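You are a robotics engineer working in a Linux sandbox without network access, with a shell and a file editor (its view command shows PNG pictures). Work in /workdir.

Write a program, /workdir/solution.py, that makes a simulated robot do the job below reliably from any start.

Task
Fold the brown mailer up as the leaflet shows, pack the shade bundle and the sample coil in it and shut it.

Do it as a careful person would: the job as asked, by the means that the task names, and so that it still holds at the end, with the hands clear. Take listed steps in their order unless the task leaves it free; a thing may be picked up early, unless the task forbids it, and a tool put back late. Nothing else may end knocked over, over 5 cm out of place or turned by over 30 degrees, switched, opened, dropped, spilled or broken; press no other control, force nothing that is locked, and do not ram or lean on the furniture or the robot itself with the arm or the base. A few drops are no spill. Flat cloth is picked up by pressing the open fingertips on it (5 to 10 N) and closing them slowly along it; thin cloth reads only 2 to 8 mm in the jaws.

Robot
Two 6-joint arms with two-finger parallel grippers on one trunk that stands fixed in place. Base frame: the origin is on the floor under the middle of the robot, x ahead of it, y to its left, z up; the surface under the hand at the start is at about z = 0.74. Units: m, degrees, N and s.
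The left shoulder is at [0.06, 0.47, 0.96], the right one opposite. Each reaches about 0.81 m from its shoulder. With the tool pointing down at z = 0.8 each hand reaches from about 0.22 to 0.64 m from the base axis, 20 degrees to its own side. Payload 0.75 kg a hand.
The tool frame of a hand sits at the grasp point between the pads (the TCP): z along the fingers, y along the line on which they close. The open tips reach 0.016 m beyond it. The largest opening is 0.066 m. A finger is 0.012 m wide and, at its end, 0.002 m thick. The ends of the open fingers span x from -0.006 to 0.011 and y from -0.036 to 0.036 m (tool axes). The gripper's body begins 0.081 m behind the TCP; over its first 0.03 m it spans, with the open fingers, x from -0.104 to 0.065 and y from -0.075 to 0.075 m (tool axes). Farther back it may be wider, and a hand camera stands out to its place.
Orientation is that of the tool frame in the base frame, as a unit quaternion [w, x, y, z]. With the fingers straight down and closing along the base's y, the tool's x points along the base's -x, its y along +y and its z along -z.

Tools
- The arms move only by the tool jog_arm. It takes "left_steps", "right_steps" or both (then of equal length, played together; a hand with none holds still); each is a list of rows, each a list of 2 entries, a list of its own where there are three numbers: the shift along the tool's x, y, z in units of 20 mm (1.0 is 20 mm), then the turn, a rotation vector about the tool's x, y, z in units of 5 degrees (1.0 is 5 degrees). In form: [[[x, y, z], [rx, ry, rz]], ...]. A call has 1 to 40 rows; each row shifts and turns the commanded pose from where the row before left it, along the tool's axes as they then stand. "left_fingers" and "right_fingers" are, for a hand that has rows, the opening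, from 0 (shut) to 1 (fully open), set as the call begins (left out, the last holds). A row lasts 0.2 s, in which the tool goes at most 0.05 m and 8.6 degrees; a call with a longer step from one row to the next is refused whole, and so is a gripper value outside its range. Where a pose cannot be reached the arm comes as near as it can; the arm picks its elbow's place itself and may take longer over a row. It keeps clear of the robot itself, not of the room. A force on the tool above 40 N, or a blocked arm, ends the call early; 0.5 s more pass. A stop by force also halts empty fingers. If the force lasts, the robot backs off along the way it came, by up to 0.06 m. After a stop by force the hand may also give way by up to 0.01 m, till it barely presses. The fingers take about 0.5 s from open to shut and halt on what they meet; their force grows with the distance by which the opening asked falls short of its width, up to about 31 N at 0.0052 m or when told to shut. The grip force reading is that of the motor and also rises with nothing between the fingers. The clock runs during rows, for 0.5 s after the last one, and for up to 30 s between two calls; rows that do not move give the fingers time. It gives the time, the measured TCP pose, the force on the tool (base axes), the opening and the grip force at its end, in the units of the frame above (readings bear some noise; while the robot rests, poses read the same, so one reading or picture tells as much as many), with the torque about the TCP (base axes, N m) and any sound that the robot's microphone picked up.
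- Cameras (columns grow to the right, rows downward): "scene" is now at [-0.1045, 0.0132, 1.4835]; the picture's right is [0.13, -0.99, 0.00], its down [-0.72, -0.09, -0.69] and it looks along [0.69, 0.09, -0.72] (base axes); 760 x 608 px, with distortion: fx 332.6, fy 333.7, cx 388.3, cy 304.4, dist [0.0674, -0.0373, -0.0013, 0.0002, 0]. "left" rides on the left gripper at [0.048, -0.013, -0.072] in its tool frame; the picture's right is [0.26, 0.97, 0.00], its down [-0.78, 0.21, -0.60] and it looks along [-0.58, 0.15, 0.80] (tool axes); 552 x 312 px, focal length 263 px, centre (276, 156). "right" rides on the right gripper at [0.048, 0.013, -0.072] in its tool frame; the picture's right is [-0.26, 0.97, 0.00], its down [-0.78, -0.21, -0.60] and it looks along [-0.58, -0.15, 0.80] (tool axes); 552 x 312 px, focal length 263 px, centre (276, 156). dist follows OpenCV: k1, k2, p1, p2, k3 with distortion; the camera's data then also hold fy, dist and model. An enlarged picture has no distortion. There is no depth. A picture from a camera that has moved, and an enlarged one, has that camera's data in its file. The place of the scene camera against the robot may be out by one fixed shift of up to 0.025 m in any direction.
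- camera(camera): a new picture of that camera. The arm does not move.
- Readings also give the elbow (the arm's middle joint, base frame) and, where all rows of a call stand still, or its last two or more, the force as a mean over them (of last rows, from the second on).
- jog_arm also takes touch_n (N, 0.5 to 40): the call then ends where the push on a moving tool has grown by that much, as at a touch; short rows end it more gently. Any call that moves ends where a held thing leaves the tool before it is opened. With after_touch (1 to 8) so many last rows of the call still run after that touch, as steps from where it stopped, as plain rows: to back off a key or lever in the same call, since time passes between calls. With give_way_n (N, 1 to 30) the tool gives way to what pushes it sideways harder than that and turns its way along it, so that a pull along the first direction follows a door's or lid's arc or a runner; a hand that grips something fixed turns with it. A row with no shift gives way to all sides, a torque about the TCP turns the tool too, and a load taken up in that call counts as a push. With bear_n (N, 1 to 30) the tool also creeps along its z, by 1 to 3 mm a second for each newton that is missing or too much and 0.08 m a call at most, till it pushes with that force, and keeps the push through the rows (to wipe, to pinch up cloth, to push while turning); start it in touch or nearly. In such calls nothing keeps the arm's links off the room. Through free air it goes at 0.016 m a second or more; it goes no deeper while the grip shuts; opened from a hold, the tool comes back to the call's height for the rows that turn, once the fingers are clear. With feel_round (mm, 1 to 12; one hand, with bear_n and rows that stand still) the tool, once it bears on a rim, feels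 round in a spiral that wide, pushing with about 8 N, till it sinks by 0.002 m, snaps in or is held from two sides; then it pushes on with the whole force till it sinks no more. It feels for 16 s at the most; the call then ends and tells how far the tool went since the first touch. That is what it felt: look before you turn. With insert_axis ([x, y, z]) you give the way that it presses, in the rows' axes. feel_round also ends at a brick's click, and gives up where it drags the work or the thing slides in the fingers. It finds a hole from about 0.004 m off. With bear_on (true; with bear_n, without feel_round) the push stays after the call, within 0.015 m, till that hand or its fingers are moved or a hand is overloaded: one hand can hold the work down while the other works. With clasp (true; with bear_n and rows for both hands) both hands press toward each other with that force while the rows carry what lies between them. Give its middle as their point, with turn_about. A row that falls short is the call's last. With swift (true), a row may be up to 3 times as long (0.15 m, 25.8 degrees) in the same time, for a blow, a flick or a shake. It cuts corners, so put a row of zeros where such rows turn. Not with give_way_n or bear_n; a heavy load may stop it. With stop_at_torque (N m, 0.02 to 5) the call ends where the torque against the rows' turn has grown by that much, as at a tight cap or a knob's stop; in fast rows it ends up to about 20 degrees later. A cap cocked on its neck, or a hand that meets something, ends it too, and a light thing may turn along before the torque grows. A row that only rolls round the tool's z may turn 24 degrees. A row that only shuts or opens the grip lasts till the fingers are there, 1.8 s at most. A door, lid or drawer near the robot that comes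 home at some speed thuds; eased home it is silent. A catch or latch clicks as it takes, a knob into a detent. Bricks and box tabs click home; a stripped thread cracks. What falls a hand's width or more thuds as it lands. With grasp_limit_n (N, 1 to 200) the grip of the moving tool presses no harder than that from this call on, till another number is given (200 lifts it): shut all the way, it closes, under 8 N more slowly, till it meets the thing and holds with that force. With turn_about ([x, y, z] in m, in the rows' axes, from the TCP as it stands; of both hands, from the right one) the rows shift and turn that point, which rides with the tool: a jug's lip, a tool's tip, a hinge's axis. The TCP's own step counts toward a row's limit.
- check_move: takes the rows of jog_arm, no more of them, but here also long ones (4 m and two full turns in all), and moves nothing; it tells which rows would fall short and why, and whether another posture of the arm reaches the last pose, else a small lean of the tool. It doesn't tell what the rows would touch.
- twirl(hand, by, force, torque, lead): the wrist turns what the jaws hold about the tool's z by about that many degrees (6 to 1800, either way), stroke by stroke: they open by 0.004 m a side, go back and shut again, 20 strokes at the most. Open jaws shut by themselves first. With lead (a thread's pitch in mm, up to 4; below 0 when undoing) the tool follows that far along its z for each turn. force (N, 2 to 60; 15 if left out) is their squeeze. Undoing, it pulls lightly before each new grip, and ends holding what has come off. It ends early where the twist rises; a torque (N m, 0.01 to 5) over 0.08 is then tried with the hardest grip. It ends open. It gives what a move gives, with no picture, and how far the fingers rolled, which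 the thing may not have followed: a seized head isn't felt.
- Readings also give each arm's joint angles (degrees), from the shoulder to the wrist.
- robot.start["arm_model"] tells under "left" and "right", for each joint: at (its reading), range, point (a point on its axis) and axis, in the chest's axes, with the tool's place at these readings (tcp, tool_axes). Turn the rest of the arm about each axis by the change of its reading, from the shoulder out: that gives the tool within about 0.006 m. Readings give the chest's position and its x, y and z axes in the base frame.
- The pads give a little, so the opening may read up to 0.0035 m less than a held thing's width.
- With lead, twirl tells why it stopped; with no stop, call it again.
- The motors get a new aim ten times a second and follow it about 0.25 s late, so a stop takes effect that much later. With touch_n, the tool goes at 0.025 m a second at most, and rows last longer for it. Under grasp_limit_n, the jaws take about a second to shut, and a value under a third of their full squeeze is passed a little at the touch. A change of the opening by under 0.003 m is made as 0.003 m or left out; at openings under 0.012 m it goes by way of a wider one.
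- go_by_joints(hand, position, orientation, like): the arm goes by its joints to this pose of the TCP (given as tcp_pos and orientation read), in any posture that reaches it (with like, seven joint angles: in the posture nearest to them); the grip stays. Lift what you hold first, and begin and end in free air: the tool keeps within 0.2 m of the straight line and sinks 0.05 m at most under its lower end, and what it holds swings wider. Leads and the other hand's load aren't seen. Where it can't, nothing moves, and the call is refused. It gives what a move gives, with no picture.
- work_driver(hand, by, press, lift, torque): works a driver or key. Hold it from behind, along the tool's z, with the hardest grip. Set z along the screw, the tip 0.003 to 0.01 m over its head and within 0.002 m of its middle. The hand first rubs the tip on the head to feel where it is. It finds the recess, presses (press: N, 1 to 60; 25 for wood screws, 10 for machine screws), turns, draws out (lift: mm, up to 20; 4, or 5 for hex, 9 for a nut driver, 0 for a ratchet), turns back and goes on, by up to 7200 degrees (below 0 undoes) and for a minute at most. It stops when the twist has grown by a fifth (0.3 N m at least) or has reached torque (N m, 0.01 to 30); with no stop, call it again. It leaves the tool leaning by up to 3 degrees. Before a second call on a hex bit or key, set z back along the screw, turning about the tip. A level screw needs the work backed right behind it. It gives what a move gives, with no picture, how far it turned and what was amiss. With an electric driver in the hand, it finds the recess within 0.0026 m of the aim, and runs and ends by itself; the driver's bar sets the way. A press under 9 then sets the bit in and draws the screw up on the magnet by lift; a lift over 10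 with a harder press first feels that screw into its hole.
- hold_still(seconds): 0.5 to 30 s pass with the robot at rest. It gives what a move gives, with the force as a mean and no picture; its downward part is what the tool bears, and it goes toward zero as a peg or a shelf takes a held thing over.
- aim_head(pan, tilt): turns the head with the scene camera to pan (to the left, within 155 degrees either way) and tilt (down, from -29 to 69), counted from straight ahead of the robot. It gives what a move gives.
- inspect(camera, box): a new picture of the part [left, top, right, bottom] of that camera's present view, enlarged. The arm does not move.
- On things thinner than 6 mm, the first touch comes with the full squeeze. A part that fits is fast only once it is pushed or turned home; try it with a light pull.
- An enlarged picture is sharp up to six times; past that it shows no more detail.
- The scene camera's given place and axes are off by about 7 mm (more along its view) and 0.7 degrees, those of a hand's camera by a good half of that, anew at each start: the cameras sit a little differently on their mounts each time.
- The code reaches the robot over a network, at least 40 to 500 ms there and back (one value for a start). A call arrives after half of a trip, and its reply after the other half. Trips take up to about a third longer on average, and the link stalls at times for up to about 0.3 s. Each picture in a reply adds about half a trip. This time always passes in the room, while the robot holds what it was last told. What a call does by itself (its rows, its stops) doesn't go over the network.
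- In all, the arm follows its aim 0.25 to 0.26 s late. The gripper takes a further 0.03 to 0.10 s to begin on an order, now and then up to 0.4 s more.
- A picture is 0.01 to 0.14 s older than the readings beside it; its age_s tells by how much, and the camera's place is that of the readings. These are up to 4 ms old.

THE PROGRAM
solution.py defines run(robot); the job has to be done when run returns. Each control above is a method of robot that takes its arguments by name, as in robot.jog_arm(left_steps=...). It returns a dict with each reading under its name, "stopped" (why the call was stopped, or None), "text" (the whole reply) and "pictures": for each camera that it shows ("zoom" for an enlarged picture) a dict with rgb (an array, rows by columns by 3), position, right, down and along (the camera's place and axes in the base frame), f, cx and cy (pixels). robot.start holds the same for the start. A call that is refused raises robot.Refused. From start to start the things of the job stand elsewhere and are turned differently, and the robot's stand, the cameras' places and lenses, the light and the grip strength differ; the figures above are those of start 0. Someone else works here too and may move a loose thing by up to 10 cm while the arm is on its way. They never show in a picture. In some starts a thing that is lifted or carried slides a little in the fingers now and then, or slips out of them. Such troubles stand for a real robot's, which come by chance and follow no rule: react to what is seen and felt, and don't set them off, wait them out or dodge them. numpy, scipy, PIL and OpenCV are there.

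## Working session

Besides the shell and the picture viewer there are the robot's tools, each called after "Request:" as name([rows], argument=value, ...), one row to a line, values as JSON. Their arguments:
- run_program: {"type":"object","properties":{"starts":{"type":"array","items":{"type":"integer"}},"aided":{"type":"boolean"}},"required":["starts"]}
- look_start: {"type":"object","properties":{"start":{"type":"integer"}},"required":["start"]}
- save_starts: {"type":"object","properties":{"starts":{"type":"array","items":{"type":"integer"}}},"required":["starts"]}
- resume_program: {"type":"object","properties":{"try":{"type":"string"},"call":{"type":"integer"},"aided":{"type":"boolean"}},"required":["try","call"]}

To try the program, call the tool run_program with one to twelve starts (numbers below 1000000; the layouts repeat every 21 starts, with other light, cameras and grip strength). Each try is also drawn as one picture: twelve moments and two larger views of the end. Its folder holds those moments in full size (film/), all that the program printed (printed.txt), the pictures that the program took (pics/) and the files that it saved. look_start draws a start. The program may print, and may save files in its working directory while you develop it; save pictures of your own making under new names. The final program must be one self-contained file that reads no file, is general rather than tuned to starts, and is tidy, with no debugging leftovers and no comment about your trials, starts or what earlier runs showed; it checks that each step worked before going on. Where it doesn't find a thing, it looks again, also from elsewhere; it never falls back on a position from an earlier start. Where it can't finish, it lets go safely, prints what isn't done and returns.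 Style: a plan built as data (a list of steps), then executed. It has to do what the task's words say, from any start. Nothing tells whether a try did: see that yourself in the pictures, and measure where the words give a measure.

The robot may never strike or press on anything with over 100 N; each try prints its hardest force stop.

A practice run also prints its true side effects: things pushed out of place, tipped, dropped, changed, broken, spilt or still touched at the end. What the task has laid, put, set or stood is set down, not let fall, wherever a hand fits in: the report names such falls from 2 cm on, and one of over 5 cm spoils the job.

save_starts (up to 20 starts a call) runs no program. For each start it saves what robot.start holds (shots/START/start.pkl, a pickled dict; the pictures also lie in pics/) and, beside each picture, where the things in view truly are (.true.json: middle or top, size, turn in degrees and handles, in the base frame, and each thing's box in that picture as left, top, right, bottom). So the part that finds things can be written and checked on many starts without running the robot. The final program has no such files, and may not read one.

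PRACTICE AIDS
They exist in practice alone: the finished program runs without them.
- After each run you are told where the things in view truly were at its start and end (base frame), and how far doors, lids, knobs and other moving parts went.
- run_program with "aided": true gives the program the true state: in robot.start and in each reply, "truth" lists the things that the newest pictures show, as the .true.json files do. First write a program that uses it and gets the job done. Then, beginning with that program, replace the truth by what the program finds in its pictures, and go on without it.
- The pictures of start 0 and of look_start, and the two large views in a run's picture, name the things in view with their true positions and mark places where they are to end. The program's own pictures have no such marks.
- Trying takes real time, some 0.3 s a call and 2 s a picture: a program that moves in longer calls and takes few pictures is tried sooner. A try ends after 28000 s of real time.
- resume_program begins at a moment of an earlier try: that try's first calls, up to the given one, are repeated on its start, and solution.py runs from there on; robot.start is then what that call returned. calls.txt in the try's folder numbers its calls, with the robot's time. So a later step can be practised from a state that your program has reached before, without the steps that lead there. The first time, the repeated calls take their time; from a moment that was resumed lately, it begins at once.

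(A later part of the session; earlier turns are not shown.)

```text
truly, parts that move: brown mailer left inner wall turns from 90 (shut) to 0 (open) degrees: -0 at the start, -0 to 110.8 on the way, 90.3 at the end; brown mailer left wall top turns from 90 (shut) to 0 (open) degrees: -0 at the start, -0 to 99.1 on the way, 89 at the end; brown mailer left outer wall turns from 90 (shut) to 0 (open) degrees: -0 at the start, -0 to 90.3 on the way, 89.5 at the end; brown mailer left front ear turns from 90 (shut) to 0 (open) degrees: -0 at the start, -19 to 154.1 on the way, 89.4 at the end; brown mailer left back ear turns from 90 (shut) to 0 (open) degrees: 0 at the start, -74.9 to 161.8 on the way, 89.5 at the end; brown mailer front wall turns from 90 (shut) to 0 (open) degrees: 0 at the start, 0 to 143.2 on the way, 89.2 at the end; brown mailer left lid wing turns from 90 (shut) to 0 (open) degrees: 0 at the start, -0.5 to 172 on the way, 99.3 at the end; brown mailer back wall turns from 90 (shut) to 0 (open) degrees: -0 at the start, -0.5 to 160 on the way, 91.2 at the end
The mailer is folded, packed and shut.

start 1011: the program ran to its end; ended at 1083 s after 428 calls; force stops 0; side effects: none; picture: runs/107_start1011/film.png
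truly, at the start (base frame, m): brown mailer middle [0.486, -0.029, 0.741], turned 126.0 degrees; shade bundle middle [0.402, -0.304, 0.748], turned 145.0 degrees; brown mailer inside top [0.483, -0.031, 0.743], turned 126.0 degrees; sample coil middle [0.43, 0.284, 0.749], turned 172.0 degrees; brown mailer right inner wall middle [0.376, 0.124, 0.741], turned to -0.0 degrees (shut 90.0, open 0.0); brown mailer right wall top middle [0.395, 0.098, 0.741], turned to -0.0 degrees (shut 90.0, open 0.0); brown mailer right outer wall middle [0.414, 0.071, 0.741], turned to -0.0 degrees (shut 90.0, open 0.0); brown mailer right back ear middle [0.356, 0.016, 0.741], turned to 0.0 degrees (shut 90.0, open 0.0); brown mailer right front ear middle [0.485, 0.109, 0.741], turned to -0.0 degrees (shut 90.0, open 0.0); brown mailer tuck flap middle [0.294, -0.167, 0.741], turned to -0.0 degrees (shut 90.0, open 0.0); brown mailer right lid wing middle [0.295, -0.039, 0.741], turned to 0.0 degrees (shut 90.0, open 0.0); brown mailer lid middle [0.356, -0.122, 0.741], turned to -0.0 degrees (shut 90.0, open 0.0); brown mailer left lid wing middle [0.416, -0.207, 0.741], turned to 0.0 degrees (shut 90.0, open 0.0); brown mailer back wall middle [0.42, -0.076, 0.741], turned to -0.0 degrees (shut 90.0, open 0.0); brown mailer left back ear middle [0.487, -0.167, 0.741], turned to 0.0 degrees (shut 90.0, open 0.0); brown mailer front wall middle [0.551, 0.018, 0.741], turned to 0.0 degrees (shut 90.0, open 0.0)
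truly, at the end (base frame, m): brown mailer middle [0.357, 0.002, 0.741], turned -89.0 degrees; brown mailer left wall top middle [0.355, 0.092, 0.801], turned to 87.4 degrees (shut 90.0, open 0.0); brown mailer right wall top middle [0.36, -0.088, 0.8], turned to 94.8 degrees (shut 90.0, open 0.0); brown mailer left outer wall middle [0.355, 0.095, 0.771], turned to 89.5 degrees (shut 90.0, open 0.0); brown mailer right outer wall middle [0.36, -0.092, 0.771], turned to 89.6 degrees (shut 90.0, open 0.0); brown mailer right front ear middle [0.33, -0.089, 0.77], turned to 89.4 degrees (shut 90.0, open 0.0); brown mailer left front ear middle [0.326, 0.091, 0.77], turned to 89.4 degrees (shut 90.0, open 0.0); brown mailer left inner wall middle [0.355, 0.088, 0.772], turned to 91.9 degrees (shut 90.0, open 0.0); brown mailer right inner wall middle [0.359, -0.085, 0.771], turned to 84.5 degrees (shut 90.0, open 0.0); brown mailer left lid wing middle [0.357, 0.08, 0.777], turned to 99.2 degrees (shut 90.0, open 0.0); brown mailer right lid wing middle [0.36, -0.077, 0.777], turned to 99.5 degrees (shut 90.0, open 0.0); brown mailer lid middle [0.358, 0.002, 0.798], turned to 91.5 degrees (shut 90.0, open 0.0); brown mailer front wall middle [0.305, 0.001, 0.771], turned to 89.2 degrees (shut 90.0, open 0.0); brown mailer tuck flap middle [0.309, 0.001, 0.77], turned to 88.1 degrees (shut 90.0, open 0.0); brown mailer back wall middle [0.408, 0.003, 0.771], turned to 91.2 degrees (shut 90.0, open 0.0)
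truly, parts that move: brown mailer right inner wall turns from 90 (shut) to 0 (open) degrees: -0 at the start, -0 to 111 on the way, 84.5 at the end; brown mailer right wall top turns from 90 (shut) to 0 (open) degrees: -0 at the start, -0 to 98.4 on the way, 94.8 at the end; brown mailer right outer wall turns from 90 (shut) to 0 (open) degrees: -0 at the start, -0 to 90.5 on the way, 89.6 at the end; brown mailer right back ear turns from 90 (shut) to 0 (open) degrees: 0 at the start, -74.8 to 162.8 on the way, 89.5 at the end; brown mailer right front ear turns from 90 (shut) to 0 (open) degrees: -0 at the start, -21.7 to 158.5 on the way, 89.4 at the end; brown mailer tuck flap turns from 90 (shut) to 0 (open) degrees: -0 at the start, -0 to 118.1 on the way, 88.1 at the end; brown mailer right lid wing turns from 90 (shut) to 0 (open) degrees: 0 at the start, -14.4 to 172 on the way, 99.5 at the end; brown mailer lid turns from 90 (shut) to 0 (open) degrees: -0 at the start, -76 to 91.5 on the way, 91.5 at the end
The mailer is folded, packed and shut.
```

```bash
cd /workdir && ls runs/107_start1001/film runs/107_start1001/pics | head -90; tail -5 runs/107_start1001/calls.txt | cut -c1-200; cat dev/mont.py; cat runs/107_start10*/printed.txt | sort | uniq -c
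```

```text
runs/107_start1001/film:
00_0s.png
01_33s.png
02_71s.png
03_120s.png
04_172s.png
05_248s.png
06_361s.png
07_528s.png
08_692s.png
09_856s.png
10_1006s.png
11_1143s.png

runs/107_start1001/pics:
000_left.json
000_left.png
000_right.json
000_right.png
000_scene.json
000_scene.png
006_scene.json
006_scene.png
007_zoom.json
007_zoom.png
011_left.json
011_left.png
015_left.json
015_left.png
019_left.json
019_left.png
023_left.json
023_left.png
027_left.json
027_left.png
031_left.json
031_left.png
037_right.json
037_right.png
041_right.json
041_right.png
045_right.json
045_right.png
049_right.json
049_right.png
053_right.json
053_right.png
057_right.json
057_right.png
060_zoom.json
060_zoom.png
061_zoom.json
061_zoom.png
063_zoom.json
063_zoom.png
065_zoom.json
065_zoom.png
068_right.json
068_right.png
079_zoom.json
079_zoom.png
081_zoom.json
081_zoom.png
084_zoom.json
084_zoom.png
086_zoom.json
086_zoom.png
089_left.json
089_left.png
099_zoom.json
099_zoom.png
102_zoom.json
102_zoom.png
104_zoom.json
104_zoom.png
110_zoom.json
110_zoom.png
116_zoom.json
116_zoom.png
121_zoom.json
121_zoom.png
143_zoom.json
143_zoom.png
166_zoom.json
166_zoom.png
203_zoom.json
203_zoom.png
213_zoom.json
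213_zoom.png
219_zoom.json
439 1134.0 s jog_arm
440 1138.1 s jog_arm
441 1138.3 s camera
442 1142.6 s jog_arm
443 1142.7 s inspect
import sys,cv2,numpy as np
out,cols,w=sys.argv[1],int(sys.argv[2]),int(sys.argv[3]); ims=[]
for f in sys.argv[4:]:
    im=cv2.imread(f); im=cv2.resize(im,(w,int(im.shape[0]*w/im.shape[1])),interpolation=cv2.INTER_AREA)
    cv2.putText(im,f.split('/')[-1][:-4],(4,14),0,.45,(0,0,255),1); ims.append(im)
h=max(i.shape[0] for i in ims); ims=[np.pad(i,((0,h-i.shape[0]),(0,0),(0,0))) for i in ims]
while len(ims)%cols: ims.append(ims[0]*0)
cv2.imwrite(out,np.vstack([np.hstack(ims[i:i+cols]) for i in range(0,len(ims),cols)]))
      1 Could not move the bundle out of the way: the bundle is not between the fingers
      1 Could not pack the coil: the coil is not between the fingers
     12 The mailer is folded, packed and shut.
```

View /workdir/runs/107_start1011/film.png

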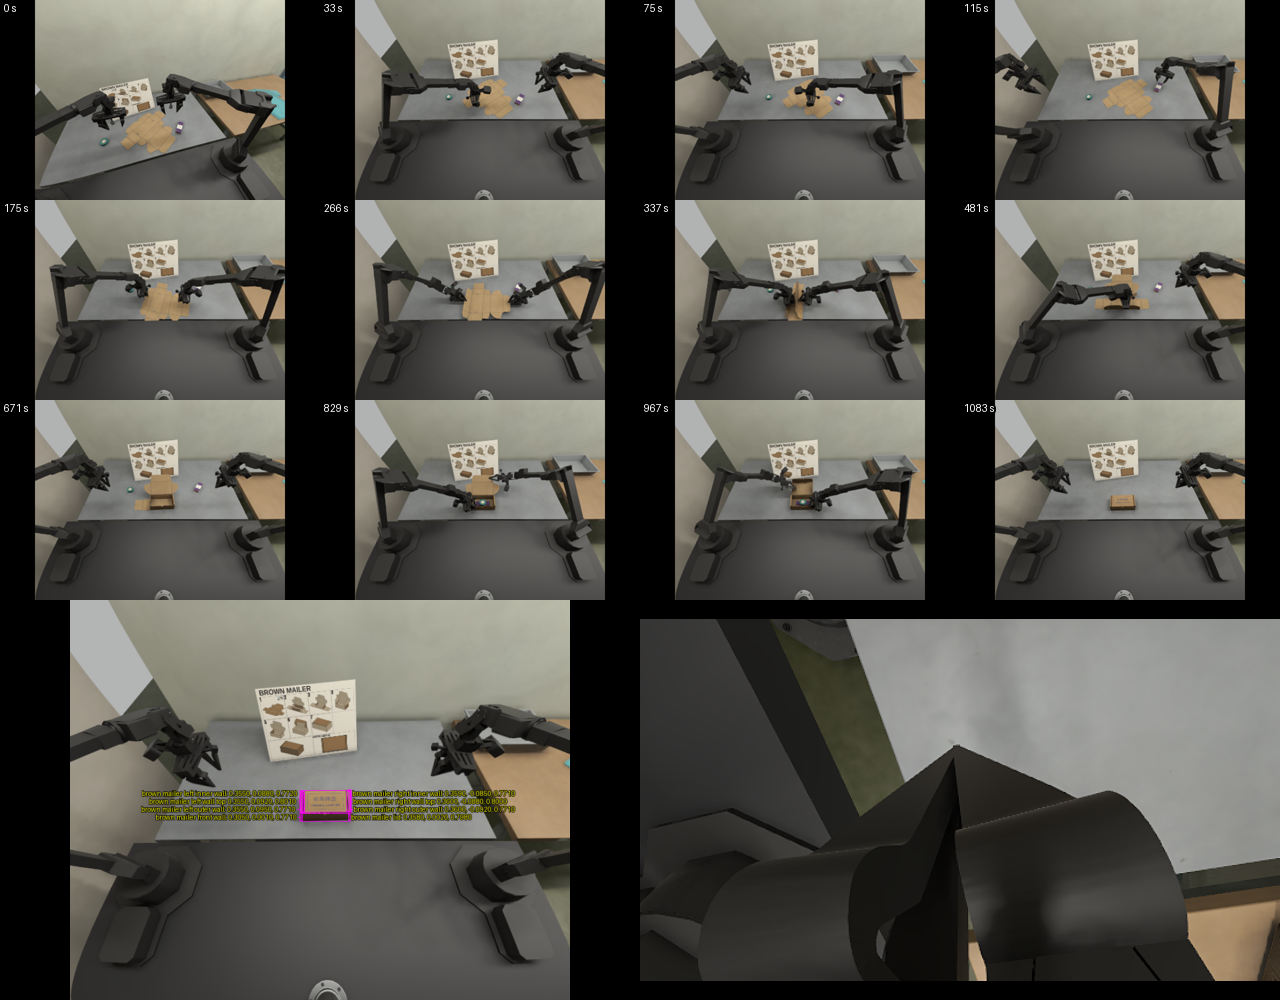

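```bash
cd /workdir && python3 - <<'E'
import glob,cv2,numpy as np
rows=[]
for s in range(1000,1012):
    z=sorted(glob.glob(f'runs/107_start{s}/pics/*_zoom.png'))
    ims=[]
    for f in (z[-3],z[-1]):
        im=cv2.imread(f); h,w=im.shape[:2]
        im=im[int(h*.15):int(h*.9),int(w*.2):int(w*.8)]
        im=cv2.resize(im,(250,250),interpolation=cv2.INTER_AREA)
        im=(255*(im/255.)**.7).astype(np.uint8)
        cv2.putText(im,f'{s} {f[-12:-9]}',(4,14),0,.45,(0,0,255),1); ims.append(im)
    rows.append(np.hstack(ims))
cv2.imwrite('/tmp/m107.png',np.vstack([np.hstack(rows[i:i+3]) for i in range(0,12,3)]))
E
```

```text
(no output)
```

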